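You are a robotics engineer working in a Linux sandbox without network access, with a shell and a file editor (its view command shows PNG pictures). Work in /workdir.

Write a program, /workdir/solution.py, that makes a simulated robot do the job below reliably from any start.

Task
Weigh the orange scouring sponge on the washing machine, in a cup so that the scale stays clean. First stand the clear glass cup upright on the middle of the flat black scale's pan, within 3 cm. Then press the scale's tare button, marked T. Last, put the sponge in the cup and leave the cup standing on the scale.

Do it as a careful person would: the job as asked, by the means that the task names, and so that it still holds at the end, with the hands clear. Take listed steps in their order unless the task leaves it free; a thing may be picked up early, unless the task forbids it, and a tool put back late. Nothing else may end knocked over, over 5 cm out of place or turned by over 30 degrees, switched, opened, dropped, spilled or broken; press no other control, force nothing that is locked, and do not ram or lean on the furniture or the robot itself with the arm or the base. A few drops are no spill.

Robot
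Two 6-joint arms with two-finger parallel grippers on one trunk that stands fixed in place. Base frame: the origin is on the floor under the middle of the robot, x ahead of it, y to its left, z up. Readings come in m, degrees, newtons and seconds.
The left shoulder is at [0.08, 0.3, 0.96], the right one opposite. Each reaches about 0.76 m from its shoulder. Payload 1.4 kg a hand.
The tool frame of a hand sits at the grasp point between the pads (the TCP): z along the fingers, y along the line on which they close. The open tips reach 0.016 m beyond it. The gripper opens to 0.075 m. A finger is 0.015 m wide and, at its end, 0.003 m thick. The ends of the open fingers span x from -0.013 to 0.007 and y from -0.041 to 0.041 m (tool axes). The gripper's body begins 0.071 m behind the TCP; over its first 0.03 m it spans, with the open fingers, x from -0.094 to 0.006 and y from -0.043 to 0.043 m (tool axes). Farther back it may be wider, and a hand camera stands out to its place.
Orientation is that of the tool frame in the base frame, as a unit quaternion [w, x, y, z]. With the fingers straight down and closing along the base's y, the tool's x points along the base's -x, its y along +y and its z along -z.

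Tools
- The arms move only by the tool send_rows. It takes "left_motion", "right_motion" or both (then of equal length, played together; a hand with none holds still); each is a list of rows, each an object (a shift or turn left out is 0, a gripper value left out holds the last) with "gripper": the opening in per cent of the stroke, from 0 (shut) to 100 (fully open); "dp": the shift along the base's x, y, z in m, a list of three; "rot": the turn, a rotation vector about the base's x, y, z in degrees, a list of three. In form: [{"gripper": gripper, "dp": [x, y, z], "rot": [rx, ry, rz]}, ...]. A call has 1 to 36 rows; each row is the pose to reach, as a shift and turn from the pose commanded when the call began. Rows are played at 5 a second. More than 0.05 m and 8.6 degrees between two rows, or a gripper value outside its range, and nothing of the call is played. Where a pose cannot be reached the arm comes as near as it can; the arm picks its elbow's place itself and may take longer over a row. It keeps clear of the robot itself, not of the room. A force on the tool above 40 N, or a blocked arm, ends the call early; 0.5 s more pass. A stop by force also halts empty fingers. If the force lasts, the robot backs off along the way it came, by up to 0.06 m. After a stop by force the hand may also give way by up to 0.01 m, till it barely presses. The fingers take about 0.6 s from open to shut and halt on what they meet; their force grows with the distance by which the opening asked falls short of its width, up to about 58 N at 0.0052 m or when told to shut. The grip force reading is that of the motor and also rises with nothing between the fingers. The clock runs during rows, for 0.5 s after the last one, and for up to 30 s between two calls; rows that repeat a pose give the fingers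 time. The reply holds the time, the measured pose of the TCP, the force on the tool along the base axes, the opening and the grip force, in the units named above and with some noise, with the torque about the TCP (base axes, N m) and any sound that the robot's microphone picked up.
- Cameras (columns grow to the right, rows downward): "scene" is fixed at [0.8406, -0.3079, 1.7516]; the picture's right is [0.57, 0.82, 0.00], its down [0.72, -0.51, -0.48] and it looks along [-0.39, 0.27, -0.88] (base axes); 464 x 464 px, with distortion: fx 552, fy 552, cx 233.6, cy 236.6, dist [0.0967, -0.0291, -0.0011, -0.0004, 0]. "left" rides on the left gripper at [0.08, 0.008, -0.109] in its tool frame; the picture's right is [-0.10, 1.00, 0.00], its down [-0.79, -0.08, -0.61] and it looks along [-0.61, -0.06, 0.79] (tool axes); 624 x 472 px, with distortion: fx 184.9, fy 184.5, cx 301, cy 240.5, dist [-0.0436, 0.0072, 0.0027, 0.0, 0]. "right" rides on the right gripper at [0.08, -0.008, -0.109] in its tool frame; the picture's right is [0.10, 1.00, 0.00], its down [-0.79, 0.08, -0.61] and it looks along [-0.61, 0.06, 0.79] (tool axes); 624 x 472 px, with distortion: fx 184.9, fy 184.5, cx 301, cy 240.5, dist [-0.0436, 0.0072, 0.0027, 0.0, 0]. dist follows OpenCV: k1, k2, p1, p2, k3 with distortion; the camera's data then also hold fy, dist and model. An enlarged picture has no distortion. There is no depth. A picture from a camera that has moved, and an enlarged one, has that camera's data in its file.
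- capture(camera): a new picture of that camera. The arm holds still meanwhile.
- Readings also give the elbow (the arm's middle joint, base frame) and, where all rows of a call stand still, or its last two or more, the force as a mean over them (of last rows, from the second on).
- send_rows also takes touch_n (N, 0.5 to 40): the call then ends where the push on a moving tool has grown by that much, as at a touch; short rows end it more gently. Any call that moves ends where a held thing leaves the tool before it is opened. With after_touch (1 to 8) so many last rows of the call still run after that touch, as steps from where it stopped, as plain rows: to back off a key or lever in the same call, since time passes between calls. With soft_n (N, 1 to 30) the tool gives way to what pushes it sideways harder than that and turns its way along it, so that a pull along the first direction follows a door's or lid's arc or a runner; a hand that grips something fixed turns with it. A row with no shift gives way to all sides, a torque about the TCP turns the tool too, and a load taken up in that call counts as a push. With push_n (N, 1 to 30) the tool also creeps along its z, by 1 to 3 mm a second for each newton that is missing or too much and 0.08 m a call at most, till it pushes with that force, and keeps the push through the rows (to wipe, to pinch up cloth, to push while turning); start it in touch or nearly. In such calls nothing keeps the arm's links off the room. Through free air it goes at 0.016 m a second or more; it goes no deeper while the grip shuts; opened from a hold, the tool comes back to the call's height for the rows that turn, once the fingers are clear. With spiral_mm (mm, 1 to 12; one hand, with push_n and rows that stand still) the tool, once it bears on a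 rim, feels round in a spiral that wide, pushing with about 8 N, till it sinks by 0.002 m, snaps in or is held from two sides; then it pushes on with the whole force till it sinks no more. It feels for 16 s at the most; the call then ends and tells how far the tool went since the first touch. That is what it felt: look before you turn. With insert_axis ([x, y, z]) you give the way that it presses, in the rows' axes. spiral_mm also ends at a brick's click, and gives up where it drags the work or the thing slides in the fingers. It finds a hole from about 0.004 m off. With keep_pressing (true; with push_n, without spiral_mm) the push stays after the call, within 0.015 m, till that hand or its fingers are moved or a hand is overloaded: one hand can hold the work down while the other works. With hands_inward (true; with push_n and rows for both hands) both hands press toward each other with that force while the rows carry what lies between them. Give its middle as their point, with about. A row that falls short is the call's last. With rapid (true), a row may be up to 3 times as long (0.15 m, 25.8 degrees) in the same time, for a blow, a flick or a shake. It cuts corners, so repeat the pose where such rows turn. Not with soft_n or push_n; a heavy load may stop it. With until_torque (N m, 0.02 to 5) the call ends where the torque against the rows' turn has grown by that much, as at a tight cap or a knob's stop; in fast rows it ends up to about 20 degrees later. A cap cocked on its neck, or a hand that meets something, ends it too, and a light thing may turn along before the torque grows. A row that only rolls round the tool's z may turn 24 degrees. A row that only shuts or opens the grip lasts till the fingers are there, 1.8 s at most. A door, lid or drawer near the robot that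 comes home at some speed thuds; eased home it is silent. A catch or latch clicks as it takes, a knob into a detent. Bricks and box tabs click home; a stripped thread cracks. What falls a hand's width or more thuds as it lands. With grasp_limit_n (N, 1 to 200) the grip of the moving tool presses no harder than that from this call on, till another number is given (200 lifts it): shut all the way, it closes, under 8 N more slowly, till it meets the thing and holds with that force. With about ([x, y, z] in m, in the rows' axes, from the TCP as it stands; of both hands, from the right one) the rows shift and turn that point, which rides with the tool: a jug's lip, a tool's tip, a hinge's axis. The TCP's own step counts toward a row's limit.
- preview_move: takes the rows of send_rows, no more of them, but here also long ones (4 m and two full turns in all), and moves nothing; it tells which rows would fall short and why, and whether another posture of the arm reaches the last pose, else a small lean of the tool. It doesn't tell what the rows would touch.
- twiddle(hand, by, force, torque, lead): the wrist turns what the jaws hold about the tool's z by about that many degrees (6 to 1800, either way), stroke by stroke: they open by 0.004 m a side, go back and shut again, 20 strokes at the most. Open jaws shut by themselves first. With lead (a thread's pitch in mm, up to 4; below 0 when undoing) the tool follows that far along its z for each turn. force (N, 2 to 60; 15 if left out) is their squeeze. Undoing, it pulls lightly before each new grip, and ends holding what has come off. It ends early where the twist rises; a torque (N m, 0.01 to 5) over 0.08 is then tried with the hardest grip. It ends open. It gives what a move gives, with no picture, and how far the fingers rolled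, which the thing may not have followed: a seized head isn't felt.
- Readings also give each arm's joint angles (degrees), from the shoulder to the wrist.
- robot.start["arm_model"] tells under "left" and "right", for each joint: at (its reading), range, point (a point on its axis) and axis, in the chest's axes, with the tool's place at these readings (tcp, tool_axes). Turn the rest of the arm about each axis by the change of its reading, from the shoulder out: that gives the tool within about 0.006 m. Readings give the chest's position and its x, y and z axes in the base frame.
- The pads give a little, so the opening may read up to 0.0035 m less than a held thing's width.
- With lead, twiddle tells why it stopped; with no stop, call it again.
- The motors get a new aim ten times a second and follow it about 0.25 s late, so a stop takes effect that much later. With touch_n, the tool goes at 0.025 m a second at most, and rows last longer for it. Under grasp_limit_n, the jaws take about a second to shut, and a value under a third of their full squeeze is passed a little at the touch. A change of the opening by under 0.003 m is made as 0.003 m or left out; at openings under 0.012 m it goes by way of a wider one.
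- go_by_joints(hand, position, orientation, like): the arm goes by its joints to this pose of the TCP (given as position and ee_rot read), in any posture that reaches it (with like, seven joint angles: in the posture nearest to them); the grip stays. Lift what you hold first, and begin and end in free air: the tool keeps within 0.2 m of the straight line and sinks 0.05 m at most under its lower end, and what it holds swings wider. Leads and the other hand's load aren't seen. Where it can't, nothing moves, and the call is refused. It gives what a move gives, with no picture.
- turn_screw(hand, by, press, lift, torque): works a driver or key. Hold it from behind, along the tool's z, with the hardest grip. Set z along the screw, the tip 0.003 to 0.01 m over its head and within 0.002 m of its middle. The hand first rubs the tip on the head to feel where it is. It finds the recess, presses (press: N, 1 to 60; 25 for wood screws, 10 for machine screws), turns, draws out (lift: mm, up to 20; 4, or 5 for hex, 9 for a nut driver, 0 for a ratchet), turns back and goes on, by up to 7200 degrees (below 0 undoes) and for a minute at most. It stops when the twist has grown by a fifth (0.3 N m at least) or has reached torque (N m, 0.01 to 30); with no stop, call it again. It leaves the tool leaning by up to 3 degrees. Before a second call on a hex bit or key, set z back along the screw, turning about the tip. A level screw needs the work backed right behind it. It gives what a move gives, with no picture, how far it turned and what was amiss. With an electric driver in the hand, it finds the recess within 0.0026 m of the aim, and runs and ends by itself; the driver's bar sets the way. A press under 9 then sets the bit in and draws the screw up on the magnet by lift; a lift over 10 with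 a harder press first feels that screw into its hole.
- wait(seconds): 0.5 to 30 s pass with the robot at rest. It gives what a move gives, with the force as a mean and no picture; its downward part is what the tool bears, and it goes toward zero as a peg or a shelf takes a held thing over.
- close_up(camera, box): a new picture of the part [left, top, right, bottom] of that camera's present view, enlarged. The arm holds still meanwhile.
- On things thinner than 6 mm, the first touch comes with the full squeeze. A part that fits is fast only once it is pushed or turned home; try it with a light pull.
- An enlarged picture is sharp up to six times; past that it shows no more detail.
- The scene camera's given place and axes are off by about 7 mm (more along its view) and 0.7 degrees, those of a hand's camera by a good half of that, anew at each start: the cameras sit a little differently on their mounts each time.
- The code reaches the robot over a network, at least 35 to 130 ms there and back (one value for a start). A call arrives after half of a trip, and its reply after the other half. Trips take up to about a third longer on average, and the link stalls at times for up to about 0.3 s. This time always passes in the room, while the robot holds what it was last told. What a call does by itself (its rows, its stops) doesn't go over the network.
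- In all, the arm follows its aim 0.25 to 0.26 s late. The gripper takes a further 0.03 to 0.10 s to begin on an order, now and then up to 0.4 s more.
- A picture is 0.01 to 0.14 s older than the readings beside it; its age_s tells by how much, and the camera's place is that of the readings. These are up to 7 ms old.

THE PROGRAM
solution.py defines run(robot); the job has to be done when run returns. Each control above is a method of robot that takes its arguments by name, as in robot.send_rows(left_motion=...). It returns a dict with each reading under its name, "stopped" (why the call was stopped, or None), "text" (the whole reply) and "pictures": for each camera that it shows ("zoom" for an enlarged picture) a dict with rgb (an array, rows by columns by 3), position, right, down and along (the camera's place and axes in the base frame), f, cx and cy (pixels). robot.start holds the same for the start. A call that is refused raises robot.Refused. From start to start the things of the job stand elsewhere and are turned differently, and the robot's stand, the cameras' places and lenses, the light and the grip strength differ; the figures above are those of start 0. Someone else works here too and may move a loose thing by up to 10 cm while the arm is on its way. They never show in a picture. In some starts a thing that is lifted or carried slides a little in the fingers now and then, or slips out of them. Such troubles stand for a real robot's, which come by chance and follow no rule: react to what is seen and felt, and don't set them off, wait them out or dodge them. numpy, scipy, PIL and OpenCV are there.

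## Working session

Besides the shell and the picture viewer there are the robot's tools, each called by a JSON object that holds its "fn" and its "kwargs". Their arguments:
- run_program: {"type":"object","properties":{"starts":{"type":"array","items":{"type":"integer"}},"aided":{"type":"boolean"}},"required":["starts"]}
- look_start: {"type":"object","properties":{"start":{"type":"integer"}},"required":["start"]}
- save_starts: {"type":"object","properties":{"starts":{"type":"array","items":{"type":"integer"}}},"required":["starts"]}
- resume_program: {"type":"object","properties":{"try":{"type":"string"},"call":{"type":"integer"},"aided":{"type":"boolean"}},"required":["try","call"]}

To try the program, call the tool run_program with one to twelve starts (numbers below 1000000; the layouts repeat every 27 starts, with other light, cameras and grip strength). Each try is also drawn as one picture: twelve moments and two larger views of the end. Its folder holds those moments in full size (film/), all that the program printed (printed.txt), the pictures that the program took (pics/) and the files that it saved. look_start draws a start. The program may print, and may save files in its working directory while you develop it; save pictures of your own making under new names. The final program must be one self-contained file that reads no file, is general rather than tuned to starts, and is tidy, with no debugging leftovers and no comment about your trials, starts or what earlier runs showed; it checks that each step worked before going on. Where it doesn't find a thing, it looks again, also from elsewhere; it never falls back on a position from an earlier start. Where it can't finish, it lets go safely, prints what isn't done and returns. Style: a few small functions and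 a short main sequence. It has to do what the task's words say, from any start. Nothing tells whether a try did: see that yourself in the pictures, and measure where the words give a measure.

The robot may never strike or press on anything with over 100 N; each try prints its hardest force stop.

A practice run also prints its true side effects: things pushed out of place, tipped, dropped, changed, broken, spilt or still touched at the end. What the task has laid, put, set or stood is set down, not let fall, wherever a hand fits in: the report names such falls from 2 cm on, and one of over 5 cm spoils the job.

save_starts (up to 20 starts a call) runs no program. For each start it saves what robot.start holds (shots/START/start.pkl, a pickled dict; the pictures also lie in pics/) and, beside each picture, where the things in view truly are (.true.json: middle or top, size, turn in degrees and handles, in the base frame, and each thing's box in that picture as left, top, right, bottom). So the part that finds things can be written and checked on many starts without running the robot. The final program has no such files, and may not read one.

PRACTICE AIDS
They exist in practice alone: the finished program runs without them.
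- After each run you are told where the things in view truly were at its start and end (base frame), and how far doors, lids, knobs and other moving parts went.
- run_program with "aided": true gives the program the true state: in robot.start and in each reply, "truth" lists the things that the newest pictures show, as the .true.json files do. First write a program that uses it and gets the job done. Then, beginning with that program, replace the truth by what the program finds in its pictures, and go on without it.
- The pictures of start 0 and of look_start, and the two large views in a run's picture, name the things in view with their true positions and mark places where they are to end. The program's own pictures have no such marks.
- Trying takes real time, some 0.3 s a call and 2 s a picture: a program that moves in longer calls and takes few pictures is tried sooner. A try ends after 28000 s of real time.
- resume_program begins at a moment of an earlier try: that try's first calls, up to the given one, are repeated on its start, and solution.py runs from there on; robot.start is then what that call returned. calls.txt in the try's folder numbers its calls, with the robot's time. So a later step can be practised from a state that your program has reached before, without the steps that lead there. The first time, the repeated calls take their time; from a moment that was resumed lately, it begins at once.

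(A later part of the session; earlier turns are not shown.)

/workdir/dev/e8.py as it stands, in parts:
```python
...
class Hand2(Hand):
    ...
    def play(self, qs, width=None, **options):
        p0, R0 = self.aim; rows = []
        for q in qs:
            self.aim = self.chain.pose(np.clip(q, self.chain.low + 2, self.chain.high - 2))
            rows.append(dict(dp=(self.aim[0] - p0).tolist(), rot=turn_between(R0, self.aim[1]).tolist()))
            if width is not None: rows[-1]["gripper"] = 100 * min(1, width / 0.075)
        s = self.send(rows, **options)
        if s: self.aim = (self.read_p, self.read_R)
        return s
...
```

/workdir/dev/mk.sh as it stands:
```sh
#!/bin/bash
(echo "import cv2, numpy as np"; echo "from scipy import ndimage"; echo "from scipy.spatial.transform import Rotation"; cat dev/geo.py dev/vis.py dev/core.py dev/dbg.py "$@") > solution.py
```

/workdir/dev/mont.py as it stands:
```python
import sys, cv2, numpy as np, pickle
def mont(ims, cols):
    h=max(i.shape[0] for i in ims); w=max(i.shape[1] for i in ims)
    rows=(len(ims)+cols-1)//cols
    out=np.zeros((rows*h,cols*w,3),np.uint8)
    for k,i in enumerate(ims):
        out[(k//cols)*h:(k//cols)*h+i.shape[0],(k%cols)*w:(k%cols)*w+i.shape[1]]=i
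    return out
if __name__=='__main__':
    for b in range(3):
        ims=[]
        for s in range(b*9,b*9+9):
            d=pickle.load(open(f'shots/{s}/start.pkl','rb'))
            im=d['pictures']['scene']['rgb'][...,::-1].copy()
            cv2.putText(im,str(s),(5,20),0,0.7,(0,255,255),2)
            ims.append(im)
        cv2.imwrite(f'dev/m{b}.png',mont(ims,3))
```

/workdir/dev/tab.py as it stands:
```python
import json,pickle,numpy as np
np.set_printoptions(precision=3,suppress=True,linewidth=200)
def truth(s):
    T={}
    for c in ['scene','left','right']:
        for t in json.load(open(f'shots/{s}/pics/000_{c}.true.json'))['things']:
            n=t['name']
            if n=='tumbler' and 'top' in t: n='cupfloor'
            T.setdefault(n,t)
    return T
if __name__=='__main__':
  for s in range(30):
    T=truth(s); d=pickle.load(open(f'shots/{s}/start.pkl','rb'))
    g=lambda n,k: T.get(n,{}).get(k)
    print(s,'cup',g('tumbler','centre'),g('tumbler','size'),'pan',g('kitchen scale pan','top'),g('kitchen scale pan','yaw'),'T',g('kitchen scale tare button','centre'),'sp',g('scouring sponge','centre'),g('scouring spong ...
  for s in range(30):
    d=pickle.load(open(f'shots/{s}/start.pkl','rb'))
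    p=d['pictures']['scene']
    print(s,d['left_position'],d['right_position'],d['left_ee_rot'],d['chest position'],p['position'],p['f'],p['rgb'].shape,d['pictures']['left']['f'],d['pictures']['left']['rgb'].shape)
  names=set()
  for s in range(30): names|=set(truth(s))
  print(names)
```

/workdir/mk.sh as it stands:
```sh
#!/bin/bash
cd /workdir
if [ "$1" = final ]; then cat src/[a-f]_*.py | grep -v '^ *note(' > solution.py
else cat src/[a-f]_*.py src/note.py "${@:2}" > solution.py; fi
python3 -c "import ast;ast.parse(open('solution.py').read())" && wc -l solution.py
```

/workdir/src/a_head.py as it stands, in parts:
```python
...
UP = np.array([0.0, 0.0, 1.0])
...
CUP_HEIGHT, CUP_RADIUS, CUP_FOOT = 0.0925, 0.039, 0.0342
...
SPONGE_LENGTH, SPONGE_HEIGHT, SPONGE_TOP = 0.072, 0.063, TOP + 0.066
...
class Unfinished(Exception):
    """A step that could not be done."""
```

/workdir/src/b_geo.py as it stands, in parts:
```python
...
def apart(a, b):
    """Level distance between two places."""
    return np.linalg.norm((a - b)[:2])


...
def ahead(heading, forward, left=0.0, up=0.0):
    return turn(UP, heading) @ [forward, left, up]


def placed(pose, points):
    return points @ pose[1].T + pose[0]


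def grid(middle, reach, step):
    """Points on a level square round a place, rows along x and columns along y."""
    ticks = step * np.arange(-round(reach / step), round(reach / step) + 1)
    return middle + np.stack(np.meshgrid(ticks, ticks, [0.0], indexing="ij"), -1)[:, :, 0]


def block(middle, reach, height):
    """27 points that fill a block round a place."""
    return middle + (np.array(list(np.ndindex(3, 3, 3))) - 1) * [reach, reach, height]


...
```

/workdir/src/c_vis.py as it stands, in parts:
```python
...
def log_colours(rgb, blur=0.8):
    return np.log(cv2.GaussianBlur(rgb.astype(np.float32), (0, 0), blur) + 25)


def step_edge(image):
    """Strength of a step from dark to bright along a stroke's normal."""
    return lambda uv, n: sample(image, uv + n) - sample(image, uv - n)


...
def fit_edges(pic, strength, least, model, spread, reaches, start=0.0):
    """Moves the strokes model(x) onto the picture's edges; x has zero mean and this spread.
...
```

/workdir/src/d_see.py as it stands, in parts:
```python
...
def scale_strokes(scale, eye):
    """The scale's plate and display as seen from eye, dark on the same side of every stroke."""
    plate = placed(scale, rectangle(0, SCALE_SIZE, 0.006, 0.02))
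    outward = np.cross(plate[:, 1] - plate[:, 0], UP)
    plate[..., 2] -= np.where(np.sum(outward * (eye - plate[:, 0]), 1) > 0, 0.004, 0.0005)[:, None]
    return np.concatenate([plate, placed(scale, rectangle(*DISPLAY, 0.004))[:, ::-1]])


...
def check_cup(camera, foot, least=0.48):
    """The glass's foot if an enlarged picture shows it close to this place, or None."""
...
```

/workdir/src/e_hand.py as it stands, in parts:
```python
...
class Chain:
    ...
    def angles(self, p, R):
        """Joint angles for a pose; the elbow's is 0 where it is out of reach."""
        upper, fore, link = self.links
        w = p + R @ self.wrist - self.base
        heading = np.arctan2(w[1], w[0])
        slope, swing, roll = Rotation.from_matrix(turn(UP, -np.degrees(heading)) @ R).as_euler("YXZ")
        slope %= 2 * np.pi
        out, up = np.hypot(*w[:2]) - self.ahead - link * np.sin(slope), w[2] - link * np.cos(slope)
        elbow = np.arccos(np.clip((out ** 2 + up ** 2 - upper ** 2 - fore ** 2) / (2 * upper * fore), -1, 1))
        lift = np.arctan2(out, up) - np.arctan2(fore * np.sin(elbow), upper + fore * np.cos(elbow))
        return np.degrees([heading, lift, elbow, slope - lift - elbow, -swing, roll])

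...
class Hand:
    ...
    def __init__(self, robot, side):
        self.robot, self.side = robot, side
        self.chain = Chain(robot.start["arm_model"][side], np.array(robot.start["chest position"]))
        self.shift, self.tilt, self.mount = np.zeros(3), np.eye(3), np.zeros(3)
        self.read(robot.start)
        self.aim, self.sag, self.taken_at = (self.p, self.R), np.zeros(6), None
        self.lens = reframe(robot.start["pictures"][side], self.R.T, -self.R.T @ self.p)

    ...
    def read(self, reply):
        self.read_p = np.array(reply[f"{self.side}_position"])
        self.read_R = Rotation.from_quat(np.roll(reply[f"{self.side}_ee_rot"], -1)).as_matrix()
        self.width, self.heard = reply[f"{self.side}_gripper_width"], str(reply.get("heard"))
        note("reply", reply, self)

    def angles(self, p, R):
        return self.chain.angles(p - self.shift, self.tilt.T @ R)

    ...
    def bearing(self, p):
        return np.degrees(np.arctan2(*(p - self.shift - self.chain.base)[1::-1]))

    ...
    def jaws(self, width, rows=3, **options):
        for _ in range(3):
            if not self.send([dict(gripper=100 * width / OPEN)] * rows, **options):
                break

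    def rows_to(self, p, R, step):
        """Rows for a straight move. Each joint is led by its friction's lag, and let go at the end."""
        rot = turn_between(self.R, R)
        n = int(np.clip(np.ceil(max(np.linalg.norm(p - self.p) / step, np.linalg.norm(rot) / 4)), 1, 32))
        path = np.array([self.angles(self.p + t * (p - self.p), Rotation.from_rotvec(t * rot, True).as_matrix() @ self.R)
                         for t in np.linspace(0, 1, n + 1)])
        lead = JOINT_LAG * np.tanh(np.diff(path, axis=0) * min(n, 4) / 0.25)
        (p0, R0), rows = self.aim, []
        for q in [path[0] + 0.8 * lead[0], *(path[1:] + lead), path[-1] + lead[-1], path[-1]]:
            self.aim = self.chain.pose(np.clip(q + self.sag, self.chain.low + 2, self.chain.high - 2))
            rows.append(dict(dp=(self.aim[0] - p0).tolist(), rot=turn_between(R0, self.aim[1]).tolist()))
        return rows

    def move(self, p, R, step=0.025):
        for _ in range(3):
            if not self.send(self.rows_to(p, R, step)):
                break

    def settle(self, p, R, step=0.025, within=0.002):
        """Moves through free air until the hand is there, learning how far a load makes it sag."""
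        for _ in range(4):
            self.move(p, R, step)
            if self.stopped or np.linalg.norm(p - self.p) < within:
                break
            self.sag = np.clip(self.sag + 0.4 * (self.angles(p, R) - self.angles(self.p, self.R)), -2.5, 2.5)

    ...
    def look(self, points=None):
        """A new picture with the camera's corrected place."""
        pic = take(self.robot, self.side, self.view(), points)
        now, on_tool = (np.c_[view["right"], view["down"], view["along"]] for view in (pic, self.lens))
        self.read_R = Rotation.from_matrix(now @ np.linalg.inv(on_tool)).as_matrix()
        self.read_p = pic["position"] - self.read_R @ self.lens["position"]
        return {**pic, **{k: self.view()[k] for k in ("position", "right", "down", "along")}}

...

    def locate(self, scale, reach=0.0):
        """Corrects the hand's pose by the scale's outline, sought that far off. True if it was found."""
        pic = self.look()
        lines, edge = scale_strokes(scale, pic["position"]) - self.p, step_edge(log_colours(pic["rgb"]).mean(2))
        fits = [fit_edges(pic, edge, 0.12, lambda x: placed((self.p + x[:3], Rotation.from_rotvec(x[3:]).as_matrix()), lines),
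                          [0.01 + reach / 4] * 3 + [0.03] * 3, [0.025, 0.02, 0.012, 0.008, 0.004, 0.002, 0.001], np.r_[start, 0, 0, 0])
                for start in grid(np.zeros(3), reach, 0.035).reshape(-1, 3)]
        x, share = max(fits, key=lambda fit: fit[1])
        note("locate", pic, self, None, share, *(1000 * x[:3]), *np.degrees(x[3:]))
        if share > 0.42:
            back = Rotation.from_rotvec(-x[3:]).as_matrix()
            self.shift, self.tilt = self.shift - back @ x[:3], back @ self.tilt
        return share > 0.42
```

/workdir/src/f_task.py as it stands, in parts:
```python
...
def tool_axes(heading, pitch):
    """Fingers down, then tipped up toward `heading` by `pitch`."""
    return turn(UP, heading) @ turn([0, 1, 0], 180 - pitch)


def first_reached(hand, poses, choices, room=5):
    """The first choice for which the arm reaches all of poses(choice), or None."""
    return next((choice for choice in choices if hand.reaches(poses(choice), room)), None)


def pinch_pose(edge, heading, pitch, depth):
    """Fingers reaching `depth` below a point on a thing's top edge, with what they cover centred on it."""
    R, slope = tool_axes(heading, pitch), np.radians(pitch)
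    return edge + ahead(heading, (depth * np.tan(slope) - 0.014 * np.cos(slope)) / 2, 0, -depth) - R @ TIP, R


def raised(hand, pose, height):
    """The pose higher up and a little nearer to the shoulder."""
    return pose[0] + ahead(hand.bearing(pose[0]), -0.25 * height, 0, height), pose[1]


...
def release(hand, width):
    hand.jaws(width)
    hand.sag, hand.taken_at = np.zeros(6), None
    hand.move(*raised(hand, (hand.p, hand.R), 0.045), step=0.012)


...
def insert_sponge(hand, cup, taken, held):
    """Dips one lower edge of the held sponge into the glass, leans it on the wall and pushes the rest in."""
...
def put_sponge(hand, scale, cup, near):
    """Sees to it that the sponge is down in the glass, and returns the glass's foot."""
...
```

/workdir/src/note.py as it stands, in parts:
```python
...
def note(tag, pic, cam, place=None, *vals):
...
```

```bash
cd /workdir && cat src/f_task.py src/note.py
```

```text
# ---- Poses

def tool_axes(heading, pitch):
    """Fingers down, then tipped up toward `heading` by `pitch`."""
    return turn(UP, heading) @ turn([0, 1, 0], 180 - pitch)


def first_reached(hand, poses, choices, room=5):
    """The first choice for which the arm reaches all of poses(choice), or None."""
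    return next((choice for choice in choices if hand.reaches(poses(choice), room)), None)


def pinch_pose(edge, heading, pitch, depth):
    """Fingers reaching `depth` below a point on a thing's top edge, with what they cover centred on it."""
    R, slope = tool_axes(heading, pitch), np.radians(pitch)
    return edge + ahead(heading, (depth * np.tan(slope) - 0.014 * np.cos(slope)) / 2, 0, -depth) - R @ TIP, R


def raised(hand, pose, height):
    """The pose higher up and a little nearer to the shoulder."""
    return pose[0] + ahead(hand.bearing(pose[0]), -0.25 * height, 0, height), pose[1]


def lowest(R):
    """The least height of the TCP at which the hand's camera clears the scale."""
    return TOP + SCALE_HEIGHT + 0.018 - (R @ CAMERA)[2]


def hover(hand, place, back=0.03):
    """Brings the hand well above the things, to where its camera looks down at a place."""
    heading = hand.bearing(place)

    def pose(choice):
        return np.r_[place[:2], TOP + 0.18] - ahead(heading, back + choice[0]), tool_axes(heading, choice[1])
    choices = [(more, pitch) for more in np.arange(0, 0.5, 0.01) for pitch in range(20, 46, 2)]
    hand.move(*pose(first_reached(hand, lambda choice: [pose(choice)], choices, 7) or choices[0]))


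def park(hand):
    hand.move(hand.chain.base + [0.2, 0, 0.05], tool_axes(0, 15))


# ---- Finding the things

def survey(robot, hands):
    """Finds the scale and brings the nearer hand's camera into line with it."""
    for back, side in ((0.12, 0.0), (0.16, 0.05), (0.09, -0.04)):
        scale = spot_scale(Scene(robot), np.array([0.6, 0.0]), 0.55)
        for hand in hands:
            scale = scale or spot_scale(hand, hand.p + [0.3, 0, 0], 0.35)
        if scale is None:
            for hand in hands:
                hand.move(hand.chain.base + [0.2, side, 0.03 + back], tool_axes(0, 30))
            continue
        hand = min(hands, key=lambda hand: apart(hand.chain.base, scale[0]))
        hover(hand, scale[0] + [0, side, 0], back)
        if hand.measure_mount() and hand.locate(scale, 0.07):
            return hand, scale
        park(hand)
    raise Unfinished("the scale was not found")


def guesses(hand, scale, spot, near):
    """Places to look for a thing: where it was, where the scene camera has it, where the hand sees it from afar."""
    yield near
    for side in (0.0, 0.1, -0.05):
        park(hand)
        yield spot(Scene(hand.robot), scale[0], 0.33)
        hover(hand, scale[0] + [0, side, 0], 0.12)
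        hand.locate(scale, 0.035)
        yield spot(hand, scale[0], 0.28)


def seek_cup(hand, scale, near):
    def spot(camera, place, reach):
        return spot_cup(camera, scale, place, reach)
    for guess in guesses(hand, scale, spot, near):
        if guess is not None:
            hover(hand, guess)
            hand.locate(scale)
            cup = check_cup(hand, ground(scale, guess))
            cup = spot(hand, guess, 0.1) if cup is None else cup
            if cup is not None:
                return cup
    raise Unfinished("the glass is not to be seen standing upright")


def seek_sponge(hand, scale, near):
    def spot(camera, place, reach):
        return (spot_sponge(camera, place, reach) or [None])[0]
    for guess in guesses(hand, scale, spot, near):
        if guess is not None:
            hover(hand, guess, 0.06)
            sponge = spot_sponge(hand, guess, 0.03) or spot_sponge(hand, guess, 0.12)
            if sponge:
                return sponge
    raise Unfinished("the sponge is not to be seen where it can be taken")


# ---- The glass

def rim_pose(hand, foot, pitch):
    heading = hand.bearing(foot)
    return pinch_pose(foot + ahead(heading, 0, -CUP_RADIUS, CUP_HEIGHT), heading, pitch, 0.018)


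def draw_nearer(hand, cup):
    """Draws a glass that is too far for a grip on its rim toward the robot, lightly between the fingertips."""
    heading = hand.bearing(cup)

    def pose(pitch, back=0.0, up=0.0):
        R = tool_axes(heading, pitch)
        return np.r_[cup[:2], max(TOP + 0.077, lowest(R))] + ahead(heading, -0.0265 - back, 0, up), R
    pitch = first_reached(hand, lambda pitch: [pose(pitch)], range(60, 76), 3) or 76
    hand.jaws(OPEN)
    for back, up in ((0.05, 0.045), (0.025, 0.0)):
        hand.settle(*pose(pitch, back, up), within=0.003)
        seen = check_cup(hand, cup, 0.2)
        if seen is None:
            break
        cup = seen
    else:
        hand.settle(*pose(pitch), step=0.005)
        note("drag", None, hand, pose(pitch)[0], pitch)
        hand.jaws(0.069, grasp_limit_n=3)
        hand.jaws(0.069, 2, grasp_limit_n=10)
        note("drag2", None, hand, pose(pitch)[0], pitch)
        hand.move(hand.p + ahead(heading, -0.045, 0, 0.001), pose(pitch)[1], step=0.004)
        hand.jaws(OPEN)
        cup = cup - ahead(heading, 0.04)
    hand.move(hand.p + ahead(heading, -0.035, 0, 0.04), hand.R)
    return cup


def carry_cup(hand, scale, cup, pan, pitch):
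    """Takes the glass by its rim and stands it on the pan. Returns where it should be now."""
    hand.jaws(0.034)
    hand.settle(*raised(hand, rim_pose(hand, cup, pitch), 0.04), within=0.003)
    seen = check_cup(hand, cup, 0.3)
    if seen is None:
        return cup
    grip = rim_pose(hand, seen, pitch)
    hand.move(*grip, step=0.008)
    hand.jaws(0, 5, grasp_limit_n=25)
    note("rim", None, hand, grip[0], pitch)
    hand.taken_at, p, R = grip, *rim_pose(hand, pan, pitch)
    lift = raised(hand, grip, pan[2] + 0.015 - cup[2])
    for pose in (lift, (p + 0.015 * UP, R)):
        if hand.width > 0.002:
            hand.settle(*pose, step=0.012, within=0.004)
            note("carry", None, hand, pose[0])
    if hand.width > 0.002:
        foot = check_cup(hand, pan + hand.p - p, 0.25)
        p = p if foot is None else hand.p + pan - foot
        hand.sag = np.zeros(6)
        hand.move(p - 0.002 * UP, R, step=0.004)
        note("down", None, hand, p)
    release(hand, 0.03)
    return ground(scale, hand.p + ahead(hand.bearing(hand.p), 0.01, CUP_RADIUS))


def release(hand, width):
    hand.jaws(width)
    hand.sag, hand.taken_at = np.zeros(6), None
    hand.move(*raised(hand, (hand.p, hand.R), 0.045), step=0.012)


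def stand_cup(hand, scale, cup, within):
    """Sees to it that the glass stands that near the pan's middle, and returns its foot."""
    pan = placed(scale, PAN)
    for _ in range(10):
        cup = seek_cup(hand, scale, cup)
        if apart(cup, pan) < within:
            return cup
        pitch = first_reached(hand, lambda pitch: [raised(hand, rim_pose(hand, foot, pitch), height)
                                                   for foot in (cup, pan) for height in (0, 0.04)], range(25, 68))
        cup = carry_cup(hand, scale, cup, pan, pitch) if pitch else draw_nearer(hand, cup)
    raise Unfinished("the glass does not stand on the middle of the pan")


# ---- The tare button

def press_tare(hand, scale):
    button = placed(scale, TARE)

    def pose(pitch, height):
        R = tool_axes(hand.bearing(button), pitch)
        return button + height * UP - R @ TIP, R
    pitch = first_reached(hand, lambda pitch: [pose(pitch, 0), pose(pitch, 0.12)], range(30, 56)) or 56
    hand.move(*pose(pitch, 0.12))
    hand.jaws(0, grasp_limit_n=10)
    for depth in (0.008, 0.014, 0.02, 0.026):
        hand.move(*pose(pitch, 0.06), step=0.015)
        hand.locate(scale, 0.035)
        hand.settle(*pose(pitch, 0.008), step=0.015)
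        hand.move(*pose(pitch, -depth), step=0.004)
        note("press", None, hand, pose(pitch, 0)[0], pitch)
        clicked = "click" in hand.heard
        if clicked:
            break
    hand.move(*pose(pitch, 0.12), step=0.015)
    if not clicked:
        raise Unfinished("the tare button did not click")


# ---- The sponge

def take_sponge(hand, sponge):
    """Pinches the sponge across its thickness and lifts it. Returns the pitch and the middle of its top in tool axes."""
    top, radial = sponge[0], hand.bearing(sponge[0])
    along = radial + (np.degrees(np.arctan2(sponge[1][1, 1], sponge[1][0, 1])) - radial + 90) % 180 - 90
    heading = along + np.clip(radial - along, -20, 20)

    def pose(pitch, height=0.0):
        spare = pinch_pose(top, heading, pitch, 0)[0][2] - lowest(tool_axes(heading, pitch))
        return raised(hand, pinch_pose(top, heading, pitch, min(0.022, spare)), height)
    pitch = first_reached(hand, lambda pitch: [pose(pitch), pose(pitch, 0.075)], range(10, 70))
    if pitch is None:
        raise Unfinished("the sponge is out of reach")
    hand.jaws(0.055)
    hand.move(*pose(pitch, 0.085))
    hand.settle(*pose(pitch, 0.04), step=0.015, within=0.003)
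    seen = spot_sponge(hand, top, 0.015)
    if seen is None or apart(seen[0], top) > 0.02:
        hand.move(*pose(pitch, 0.085))
        return None
    top = seen[0]
    p, R = pose(pitch)
    hand.settle(p + 0.028 * UP, R, step=0.008)
    hand.move(p, R, step=0.005)
    note("sdown", hand.look(block(top, 0.05, 0.04)), hand, p, pitch, heading - along)
    hand.jaws(0.018, grasp_limit_n=200)
    hand.taken_at, held = (p, R), hand.R.T @ (top - hand.p)
    note("sgrip", None, hand, p)
    hand.move(*pose(pitch, 0.075), step=0.012)
    note("slift", hand.look(block(hand.p - 0.02 * UP, 0.05, 0.05)), hand, None)
    return pitch, held


def insert_sponge(hand, cup, taken, held):
    """Dips one lower edge of the held sponge into the glass, leans it on the wall and pushes the rest in."""
    heading, rim = hand.bearing(cup), cup + CUP_HEIGHT * UP

    def pose(pitch, side, forward, up):
        """The sponge's lower edge on that side (1 far, -1 near) at this place over the rim."""
        R = tool_axes(heading, pitch)
        edge = held + tool_axes(0, taken).T @ [side * SPONGE_LENGTH / 2, 0, -SPONGE_HEIGHT]
        return rim + ahead(heading, side * forward, 0, up) - R @ edge, R

    def path(pitch):
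        side = np.sign(taken - pitch)
        last = first_reached(hand, lambda last: [pose(last, side, 0.034, -0.05)], np.linspace(taken, pitch, 8)) or pitch
        return [pose(pitch, side, 0.018, 0.02), pose(pitch, side, 0.02, -0.012), pose(pitch, side, 0.035, -0.016),
                pose(last, side, 0.034, -0.05)]
    pitch = first_reached(hand, path, [*range(taken + 20, 68), *range(taken - 20, taken - 5), *range(68, 80)])
    if pitch is None:
        raise Unfinished("the glass is out of reach with the sponge")
    over, *into = path(pitch)
    hand.move(np.r_[(0.75 * hand.p + 0.25 * over[0])[:2], over[0][2]], over[1], step=0.015)
    hand.settle(*over, step=0.015, within=0.003)
    seen = check_cup(hand, cup, 0.25)
    note("held", None, hand, over[0], pitch)
    if seen is not None:
        rim = seen + CUP_HEIGHT * UP
    for step in path(pitch)[1:]:
        hand.move(*step, step=0.004)
        note("into", hand.look(block(rim, 0.06, 0.06)), hand, step[0])
    release(hand, 0.044)


def push_sponge(hand, cup):
    """Pushes a sponge that sticks in the mouth of the glass down with the fingertips."""
    def pose(pitch, depth):
        return pinch_pose(cup + (CUP_HEIGHT - depth) * UP, hand.bearing(cup), pitch, 0)
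    pitch = first_reached(hand, lambda pitch: [pose(pitch, -0.06)], range(15, 65)) or 65
    hand.move(*pose(pitch, -0.06))
    hand.jaws(0.012)
    hand.move(*pose(pitch, 0.018), step=0.005)
    note("poke", hand.look(block(cup + CUP_HEIGHT * UP, 0.06, 0.06)), hand, pose(pitch, 0.018)[0], pitch)
    hand.move(*pose(pitch, -0.04), step=0.012)


def put_sponge(hand, scale, cup, near):
    """Sees to it that the sponge is down in the glass, and returns the glass's foot."""
    for _ in range(8):
        cup = seek_cup(hand, scale, cup)
        filled, out = sponge_at_cup(hand, cup)
        if filled > 0.12 and out < 0.005:
            return cup
        if filled > 0.12:
            push_sponge(hand, cup)
        else:
            sponge = seek_sponge(hand, scale, near)
            near, grip = sponge[0], take_sponge(hand, sponge)
            if grip:
                insert_sponge(hand, cup, *grip)
    raise Unfinished("the sponge is not down in the glass")


def put_back(hand):
    """Sets what the hand still holds down where it took it."""
    if hand.taken_at:
        hand.move(*raised(hand, hand.taken_at, max(0.0, hand.p[2] - hand.taken_at[0][2])), step=0.012)
        hand.move(*hand.taken_at, step=0.006)
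        release(hand, hand.width + 0.025)


def run(robot):
    hands = [Hand(robot, side) for side in ("left", "right")]
    try:
        for hand in hands:
            park(hand)
        hand, scale = survey(robot, hands)
        cup = stand_cup(hand, scale, spot_cup(Scene(robot), scale, scale[0], 0.33), within=0.014)
        press_tare(hand, scale)
        cup = put_sponge(hand, scale, cup, None)
        stand_cup(hand, scale, cup, within=0.024)
        print("Done: the sponge is in the glass on the tared scale.")
    except (Unfinished, robot.Refused) as trouble:
        print("Not done:", trouble)
    for hand in hands:
        put_back(hand)
        park(hand)


import pickle
LOG, TRUE, LINES = [], {}, []
VERBOSE = ()
mm = lambda v: ",".join(str(int(round(1000 * a))) for a in np.atleast_1d(v))
def _truth(reply):
    for t in reply.get("truth") or []:
        if not (t["name"] == "tumbler" and "top" in t): TRUE[t["name"]] = t
_take = take
def take(robot, camera, view, points=None):
    class Spy:
        def capture(self, **k): r = robot.capture(**k); _truth(r); return r
        def close_up(self, **k): r = robot.close_up(**k); _truth(r); return r
    return _take(Spy(), camera, view, points)
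def say(*a):
    LINES.append(" ".join(map(str, a))); open("notes.txt", "w").write("\n".join(LINES) + "\n")
def note(tag, pic, cam, place=None, *vals):
    if tag == "reply":
        _truth(pic); cam.last = pic
        if pic.get("stopped") or pic.get("heard"): say("   !", pic.get("clock"), str(pic.get("stopped"))[:70], pic.get("heard"), "w", mm(cam.width))
        return
    ish = isinstance(cam, Hand); out = [tag, "H" if ish else "S", *[round(float(v), 2) for v in vals]]
    cup, sp, bk = TRUE.get("tumbler"), TRUE.get("scouring sponge"), TRUE.get("soap basket")
    if tag == "cup": out += ["at", mm(place)] + (["err", mm(place + [0, 0, 0.046] - cup["centre"]), "tilt", cup["tilt"]] if cup else [])
    elif tag == "sponge": out += ["at", mm(place)] + (["err", mm(place - [0, 0, 0.032] - sp["centre"])] if sp else [])
    elif tag == "scale": out += ["at", mm(place)]
    elif place is not None: out += ["off", mm(cam.p - place), "w", mm(cam.width), "g", cam.last[cam.side + "_grasp_force"], "F", np.round(cam.last[cam.side + "_wrist_force"])]
    if sp and cup and tag in ("held", "into", "poke", "fill"):
        A = turn(UP, cam.bearing(np.array(cup["centre"]))) if ish else np.eye(3); rim = np.array(cup["centre"]) + [0, 0, 0.046]
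        out += ["| sp", mm(A.T @ (sp["centre"] - rim)), "top", mm(sp["top_z"] - rim[2]), "cup", mm(cup["centre"]), cup["tilt"]]
    if sp and bk and tag in ("sdown", "slift"):
        out += ["| sp-tcp", mm(cam.R.T @ (sp["centre"] - cam.p)), "bk", mm(bk["centre"]), bk["yaw"]]
    say(*out)
    if pic is not None:
        LOG.append(dict(tag=tag, pic={**pic, "rgb": cv2.imencode(".png", pic["rgb"])[1]}, truth=dict(TRUE), place=place, vals=vals, **(dict(p=cam.p, R=cam.R, width=cam.width) if ish else {})))
_run = run
def run(robot):
    try: _run(robot)
    finally: pickle.dump(LOG, open("log.pkl", "wb"))
```

```bash
cd /workdir && cat dev/e10.py dev/par.py; cat dev/show.py dev/env2.py; ls runs; cat runs/016_start20/notes.txt | head -120
```

```text
def tr(hand):
    hand.read(hand.robot.capture(camera=hand.side)) if False else _truth(hand.robot.wait(seconds=0.5))
    return np.array(TRUE["scouring sponge"]["centre"]), np.array(TRUE["tumbler"]["centre"]) + [0, 0, 0.046]
def st(hand, rim0, heading):
    sp, rim = tr(hand); A = turn(UP, heading)
    return f"sp {mm(A.T @ (sp - rim))} h{mm(TRUE['scouring sponge']['top_z'] - sp[2])} cup {mm((A.T @ (rim - rim0))[:2])} {TRUE['tumbler']['tilt']}d"
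def run(robot):
    robot.start["pictures"] = {s: take(robot, s, None) for s in ("scene", "left", "right")}
    hand = Hand(robot, SIDE)
    sp, rim0 = tr(hand); heading = hand.bearing(rim0); inside = hand.R.T @ (sp - hand.p); scene = Scene(robot)
    hand.move(hand.p + [-0.01, 0, 0.05], hand.R)
    for pitch, dx, dy in TRIALS:
        sp, rim0 = tr(hand)
        R = tool_axes(heading, pitch); goal = rim0 + ahead(heading, dx, dy, 0.052); p = goal - R @ inside
        hand.settle(p + 0.004 * UP, R)
        for _ in range(2):
            p = hand.p + goal - tr(hand)[0]; hand.settle(p, R, within=0.001)
        inside = hand.R.T @ (tr(hand)[0] - hand.p)
        out = [st(hand, rim0, heading)]
        for z in DOWN:
            hand.move(p + (z - 0.052) * UP, R, step=0.004); out.append(st(hand, rim0, heading))
        print(pitch, dx, dy, hand.reaches([(p, R), (p - 0.06 * UP, R)], 2), " | ".join(out), "off", mm(hand.p - p - (z - 0.052) * UP))
        note("into", scene.look(block(rim0, 0.05, 0.05)), scene)
        hand.move(p + 0.005 * UP, R, step=0.008)
    pickle.dump(LOG, open("log.pkl", "wb"))
SIDE, TRIALS, DOWN = "left", [(32,0,0),(32,-0.004,0),(32,0.004,0),(32,0,0.005),(80,0,0),(80,0.006,0),(80,-0.006,0),(50,0,0)], (0.018, 0.004, -0.008)
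import sys,pickle,cv2,numpy as np
sys.path.insert(0,'/workdir/dev')
from mont import mont
# usage: show.py tags|indices(comma) cols size RUN...
tags=sys.argv[1].split(','); S=int(sys.argv[3]); ims=[]
for run in sys.argv[4:]:
  for i,l in enumerate(pickle.load(open(f'runs/{run}/log.pkl','rb'))):
    if tags!=['all'] and l['tag'] not in tags and str(i) not in tags: continue
    rgb=l['pic']['rgb']; rgb=cv2.imdecode(rgb,1) if rgb.ndim<3 else rgb
    im=(255*(rgb[...,::-1]/255.)**0.75).astype(np.uint8)
    h,w=im.shape[:2]; k=S/max(h,w); im=cv2.resize(im,None,fx=k,fy=k,interpolation=cv2.INTER_AREA if k<1 else cv2.INTER_CUBIC)
    im=cv2.resize(im,(S,int(S*0.76))) if h!=w else np.pad(cv2.resize(im,(int(S*0.76),)*2),((0,0),(0,S-int(S*0.76)),(0,0)))
    cv2.putText(im,f"{run[9:]} {i} {l['tag']}",(4,16),0,0.5,(0,255,255),1); ims.append(im)
cv2.imwrite('dev/m.png',mont(ims,int(sys.argv[2])))
import sys,pickle,json,glob,time
sys.path.insert(0,'/workdir/dev')
from mont import mont
from tab import truth
for f in sorted(glob.glob('/workdir/src/[a-f]_*.py')): exec(open(f).read())
NOTES=[]
def note(tag,pic,cam,place=None,*vals): NOTES.append((tag,place,np.round(vals,2)))
def shot(s): return pickle.load(open(f'/workdir/shots/{s}/start.pkl','rb'))
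def log(run):
    L=pickle.load(open(f'/workdir/runs/{run}/log.pkl','rb'))
    for l in L:
        if l['pic']['rgb'].ndim<3: l['pic']['rgb']=cv2.imdecode(l['pic']['rgb'],1)
    return L
class Fixed:
    def __init__(s,pic): s.pic=pic
    def look(s,points=None): return s.pic
def tscale(T): sc=T['kitchen scale']; return np.r_[sc['centre'][:2],.868],turn(UP,sc['yaw']+90)
def tfoot(T): return np.array(T['tumbler']['centre'])-[0,0,.046]
def draw(pic,lines,sc=1,im=None,col=(0,255,0)):
    if im is None: im=cv2.resize((255*(pic['rgb'][...,::-1]/255.)**0.75).astype(np.uint8),None,fx=sc,fy=sc,interpolation=cv2.INTER_CUBIC)
    for e in np.clip((project(pic,lines)+0.5)*sc-0.5,-3000,3000): cv2.line(im,tuple(np.round(e[0]*16).astype(int)),tuple(np.round((e[0]*0.5+e[1]*0.5)*16).astype(int)),col,1,cv2.LINE_AA,4)
    return im
003_start10
004_start18
004_start2
005_start12
006_start8
007_start13
007_start23
007_start7
007_start8
008_start13
008_start18
008_start5
009_start5
010_start0
010_start17
010_start18
011_start18
011_start5
012_start18
012_start3
013_start17
013_start18
014_start1
014_start13
014_start5
015_start13
016_start16
016_start20
017_start16
018_start16
scale S 0.48 0.8 at 601,-139,868
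mount H 1.0 -0.72 -1.13 1.0
locate H 0.85 -12.68 3.74 -2.53 2.2 1.53 1.02
cups S 0.62 0.34 0.27
cup S 0.63 at 706,18,843 err 19,0,-7 tilt 0
locate H 0.41 -0.43 -1.29 0.87 -0.81 -0.4 0.98
cup H 0.61 at 700,13,852 err 13,-5,2 tilt 0
cup H 0.48 at 712,15,851 err 25,-3,1 tilt 0
rim H 64.0 off -5,-3,-2 w 12 g 21.8 F [5. 2. 1.]
carry H off -10,-6,-29 w 7 g 47.7 F [-5. -2.  1.]
carry H off -4,0,-10 w 7 g 46.6 F [ 4. -0. -2.]
cup H 0.22 at 632,-147,871 err 23,1,-3 tilt 10
down H off 0,1,3 w 7 g 46.7 F [-2.  1.  1.]
locate H 0.27 4.77 -6.19 2.24 -1.22 1.79 0.4
cup H 0.66 at 632,-156,872 err 12,-5,4 tilt 0
cup H 0.64 at 633,-159,871 err 13,-8,3 tilt 0
rim H 38.0 off 0,2,1 w 5 g 24.3 F [2. 0. 1.]
carry H off -3,-1,-6 w 5 g 23.8 F [-16.  -2.  -7.]
carry H off 1,-3,-3 w 5 g 24.2 F [ 6.  2. -2.]
cup H 0.5 at 618,-159,877 err 14,-6,3 tilt 2
down H off 1,-3,2 w 5 g 24.4 F [-3. -1. -0.]
locate H 0.27 -1.28 -8.31 0.47 -0.85 -0.34 1.85
cup H 0.63 at 616,-156,871 err 14,-7,3 tilt 0
locate H 0.72 -25.05 -35.09 1.84 -0.32 -0.04 1.42
   ! 88.9 None click w 0
press H 30.0 off -1,0,-2 w 0 g 7.6 F [3. 1. 4.]
locate H 0.7 2.24 2.37 -1.63 -0.19 -0.48 0.32
cup H 0.25 at 627,-136,882 err 25,13,14 tilt 0
cups H 0.61 0.6 0.24
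cup H 0.61 at 640,-122,869 err 38,27,1 tilt 0
fill H 0.0 0.0 | sp -144,-93,-75 top -45 cup 602,-149,914 0
sponge S 2.13 0.89 at 497,-276,912 err 13,-3,-5
sponge H 1.57 0.98 at 530,-244,912 err 46,29,-5
sponge H 2.1 0.81 at 516,-248,919 err 32,25,2
sdown H 10.0 -20.0 off -1,1,0 w 55 g 0.0 F [ 3.  0. -0.] | sp-tcp 42,-10,21 bk 483,-275,881 -134.0
sgrip H off -1,1,0 w 18 g 8.9 F [2. 1. 1.]
slift H | sp-tcp 43,-9,22 bk 483,-275,881 -134.0
cup H 0.54 at 640,-123,866 err 38,26,-2 tilt 0
held H 39.0 off -2,-1,2 w 18 g 8.0 F [-12.  -3.  -7.] | sp 3,1,68 top 110 cup 602,-149,914 0
into H off -1,-1,-2 w 18 g 8.7 F [-2. -1. -1.] | sp 2,1,29 top 70 cup 602,-149,914 0
into H off 2,0,0 w 18 g 8.7 F [2. 1. 1.] | sp -10,0,28 top 69 cup 602,-149,914 0
into H off 2,-2,12 w 18 g 8.3 F [5. 0. 5.] | sp -1,-1,5 top 46 cup 602,-149,914 0
locate H 0.52 -1.17 -0.33 0.88 -0.19 0.05 -0.09
cup H 0.53 at 639,-124,871 err 37,25,3 tilt 0
fill H 0.21 0.14 | sp 0,0,12 top 56 cup 602,-149,914 0
poke H 39.0 off -2,0,13 w 12 g 0.0 F [-5. -1.  1.] | sp 3,1,-24 top 12 cup 624,-140,914 0
locate H 0.49 -0.06 0.09 -0.57 0.05 0.1 0.03
cup H 0.65 at 662,-115,871 err 38,25,3 tilt 0
fill H 0.34 0.0 | sp 0,0,-36 top -1 cup 624,-140,914 0
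locate H 0.37 -0.6 1.58 -0.32 -0.39 -0.36 0.24
cup H 0.63 at 661,-115,872 err 37,25,4 tilt 0
cup H 0.62 at 662,-114,871 err 38,26,3 tilt 0
rim H 39.0 off 0,0,-1 w 5 g 23.8 F [ 1.  0. -0.]
carry H off -3,-2,-5 w 5 g 23.4 F [ 2.  0. -1.]
   ! 171.5 stopped in row 7 (right hand): the held thing left the tool; the comma None w 0
carry H off 6,1,12 w 0 g 44.6 F [-1. -1. -1.]
locate H 0.59 0.5 0.27 0.08 0.21 -0.11 -0.01
cup H 0.61 at 631,-142,871 err 39,26,3 tilt 0
```

```bash
cd /workdir && cp -r src src_ctx3 && python3 - <<'EOF'
import re
p='src/e_hand.py'; s=open(p).read()
s=s.replace('''"""Joint angles for a pose; the elbow's is 0 where it is out of reach."""''','''"""Joint angles for a pose, or for the nearest one that leaves the elbow a little bent."""''')
s=s.replace("(2 * upper * fore), -1, 1))","(2 * upper * fore), -1, 0.995))")
s=s.replace("self.aim, self.sag, self.taken_at = (self.p, self.R), np.zeros(6), None","self.aim, self.sag, self.taken_at = (self.p, self.R), np.zeros(3), None")
s=s.replace('''        self.width, self.heard = reply[f"{self.side}_gripper_width"], str(reply.get("heard"))
''','''        self.width, self.grip = reply[f"{self.side}_gripper_width"], reply[f"{self.side}_grasp_force"]
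        self.heard = str(reply.get("heard"))
''')
s=s.replace('''        path = np.array([self.angles(self.p + t * (p - self.p), Rotation.from_rotvec(t * rot, True).as_matrix() @ self.R)
                         for t in np.linspace(0, 1, n + 1)])''','''        path = np.array([self.angles(self.p + self.sag + t * (p - self.p), Rotation.from_rotvec(t * rot, True).as_matrix() @ self.R)
                         for t in np.linspace(0, 1, n + 1)])''')
s=s.replace("np.clip(q + self.sag, self.chain.low + 2","np.clip(q, self.chain.low + 2")
s=s.replace("self.sag = np.clip(self.sag + 0.4 * (self.angles(p, R) - self.angles(self.p, self.R)), -2.5, 2.5)","self.sag = np.clip(self.sag + 0.5 * (p - self.p), -0.02, 0.02)")
old=s[s.index("    def locate("):]
new='''    def locate(self, scale):
        """Corrects the hand's pose by the scale's outline, wherever that has got to. True if it was found."""
        pic = self.look()
        lines, edge = scale_strokes(scale, pic["position"]) - self.p, step_edge(log_colours(pic["rgb"]).mean(2))

        def model(x):
            return placed((self.p + x[:3], Rotation.from_rotvec(x[3:]).as_matrix()), lines)
        for reach in (0.0, 0.105):
            fits = [fit_edges(pic, edge, 0.12, model, [0.01 + reach / 4] * 3 + [0.03] * 3,
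                              [0.025, 0.02, 0.012, 0.008, 0.004, 0.002, 0.001], np.r_[start, 0, 0, 0])
                    for start in grid(np.zeros(3), reach, 0.035).reshape(-1, 3)]
            x, share = max(fits, key=lambda fit: fit[1])
            if share > 0.6:
                break
        note("locate", pic, self, None, share, *(1000 * x[:3]), *np.degrees(x[3:]))
        if share > 0.42:
            back = Rotation.from_rotvec(-x[3:]).as_matrix()
            self.shift, self.tilt = self.shift - back @ x[:3], back @ self.tilt
        return share > 0.42


'''
s=s.replace(old,new)
open(p,'w').write(s)

p='src/f_task.py'; s=open(p).read()
s=s.replace("hand.locate(scale, 0.07)","hand.locate(scale)").replace("hand.locate(scale, 0.035)","hand.locate(scale)").replace("np.zeros(6)","np.zeros(3)")
s=s.replace('''def draw_nearer(hand, cup):''','''def recheck_cup(hand, cup, least):
    """From close by: the glass's foot, corrected sideways, or None if it is no longer there."""
    seen, side = check_cup(hand, cup, least), ahead(hand.bearing(cup), 0, 1)
    return None if seen is None or apart(seen, cup) > 0.016 else cup + side * (side @ (seen - cup))


def draw_nearer(hand, cup):''')
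s=s.replace("seen = check_cup(hand, cup, 0.2)\n","seen = recheck_cup(hand, cup, 0.25)\n")
s=s.replace("seen = check_cup(hand, cup, 0.3)\n","seen = recheck_cup(hand, cup, 0.35)\n")
old=s[s.index("    lift = raised(hand, grip, pan[2]"):s.index("    release(hand, 0.03)")]
new='''    lift = raised(hand, grip, pan[2] + 0.015 - cup[2])
    if hand.width > 0.002:
        hand.settle(*lift, step=0.012, within=0.004)
        note("lift", None, hand, lift[0])
    if hand.width > 0.002 and hand.p[2] > lift[0][2] - 0.007:
        hand.settle(p + 0.015 * UP, R, step=0.012, within=0.004)
        note("carry", None, hand, p + 0.015 * UP)
        foot = check_cup(hand, pan + hand.p - p, 0.3)
        p = p if foot is None else hand.p + pan - foot
    else:
        p, R = np.r_[hand.p[:2], grip[0][2]], hand.R
    if hand.width > 0.002:
        hand.sag = np.zeros(3)
        hand.move(p - 0.002 * UP, R, step=0.004)
        note("down", None, hand, p)
'''
s=s.replace(old,new)
s=s.replace('''Returns the pitch and the middle of its top in tool axes."""''','''Returns the pitch and its middle in tool axes, or None."""''')
s=s.replace("hand.R.T @ (top - hand.p)","hand.R.T @ (top - SPONGE_HEIGHT / 2 * UP - hand.p)")
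old=s[s.index("def insert_sponge("):s.index("def put_sponge(")]
new='''def insert_sponge(hand, cup, taken, held):
    """Lowers the held sponge into the mouth of the glass, tipped so that its near lower edge leads."""
    def pose(pitch, height):
        R = tool_axes(hand.bearing(cup), pitch)
        return cup + (CUP_HEIGHT + height) * UP - R @ held, R
    wanted = max(min(taken + 45, 70), taken + 15)
    pitch = first_reached(hand, lambda pitch: [pose(pitch, 0.065), pose(pitch, 0)],
                          sorted(range(taken + 5, 81), key=lambda pitch: abs(pitch - wanted)))
    if pitch is None:
        raise Unfinished("the glass is out of reach with the sponge")
    p, R = pose(pitch, 0.065)
    hand.move(np.r_[(0.75 * hand.p + 0.25 * p)[:2], max(p[2], hand.p[2]) + 0.02], hand.R, step=0.015)
    hand.settle(p, R, step=0.015, within=0.003)
    seen = recheck_cup(hand, cup, 0.25)
    note("held", None, hand, p, taken, pitch)
    if seen is not None:
        cup = seen
    hand.settle(*pose(pitch, 0.05), step=0.005)
    note("held", hand.look(block(cup + CUP_HEIGHT * UP, 0.06, 0.06)), hand, pose(pitch, 0.05)[0])
    hand.move(*pose(pitch, 0.003), step=0.004)
    note("into", hand.look(block(cup + CUP_HEIGHT * UP, 0.06, 0.06)), hand, pose(pitch, 0.003)[0])
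    release(hand, 0.055)


def push_sponge(hand, cup):
    """With the fingertips, tips a sponge that sticks in the mouth of the glass onto its end and pushes it down."""
    heading = hand.bearing(cup)

    def pose(pitch, forward, up):
        return pinch_pose(cup + ahead(heading, forward, 0, CUP_HEIGHT + up), heading, pitch, 0)
    pitch = first_reached(hand, lambda pitch: [pose(pitch, 0, 0.065)], range(15, 65)) or 65
    hand.move(*pose(pitch, -0.005, 0.065))
    hand.jaws(0.016)
    for place, step in (((-0.01, 0.045), 0.01), ((-0.027, 0.013), 0.004), ((-0.01, 0.05), 0.012), ((0, 0.035), 0.01), ((0, -0.016), 0.004)):
        hand.move(*pose(pitch, *place), step=step)
        note("poke", hand.look(block(cup + CUP_HEIGHT * UP, 0.06, 0.06)) if step < 0.005 else None, hand, pose(pitch, *place)[0], pitch)
    hand.move(*pose(pitch, 0, 0.04), step=0.012)


'''
s=s.replace(old,new)
open(p,'w').write(s)
EOF
bash mk.sh dbg
```

```text
864 solution.py
```

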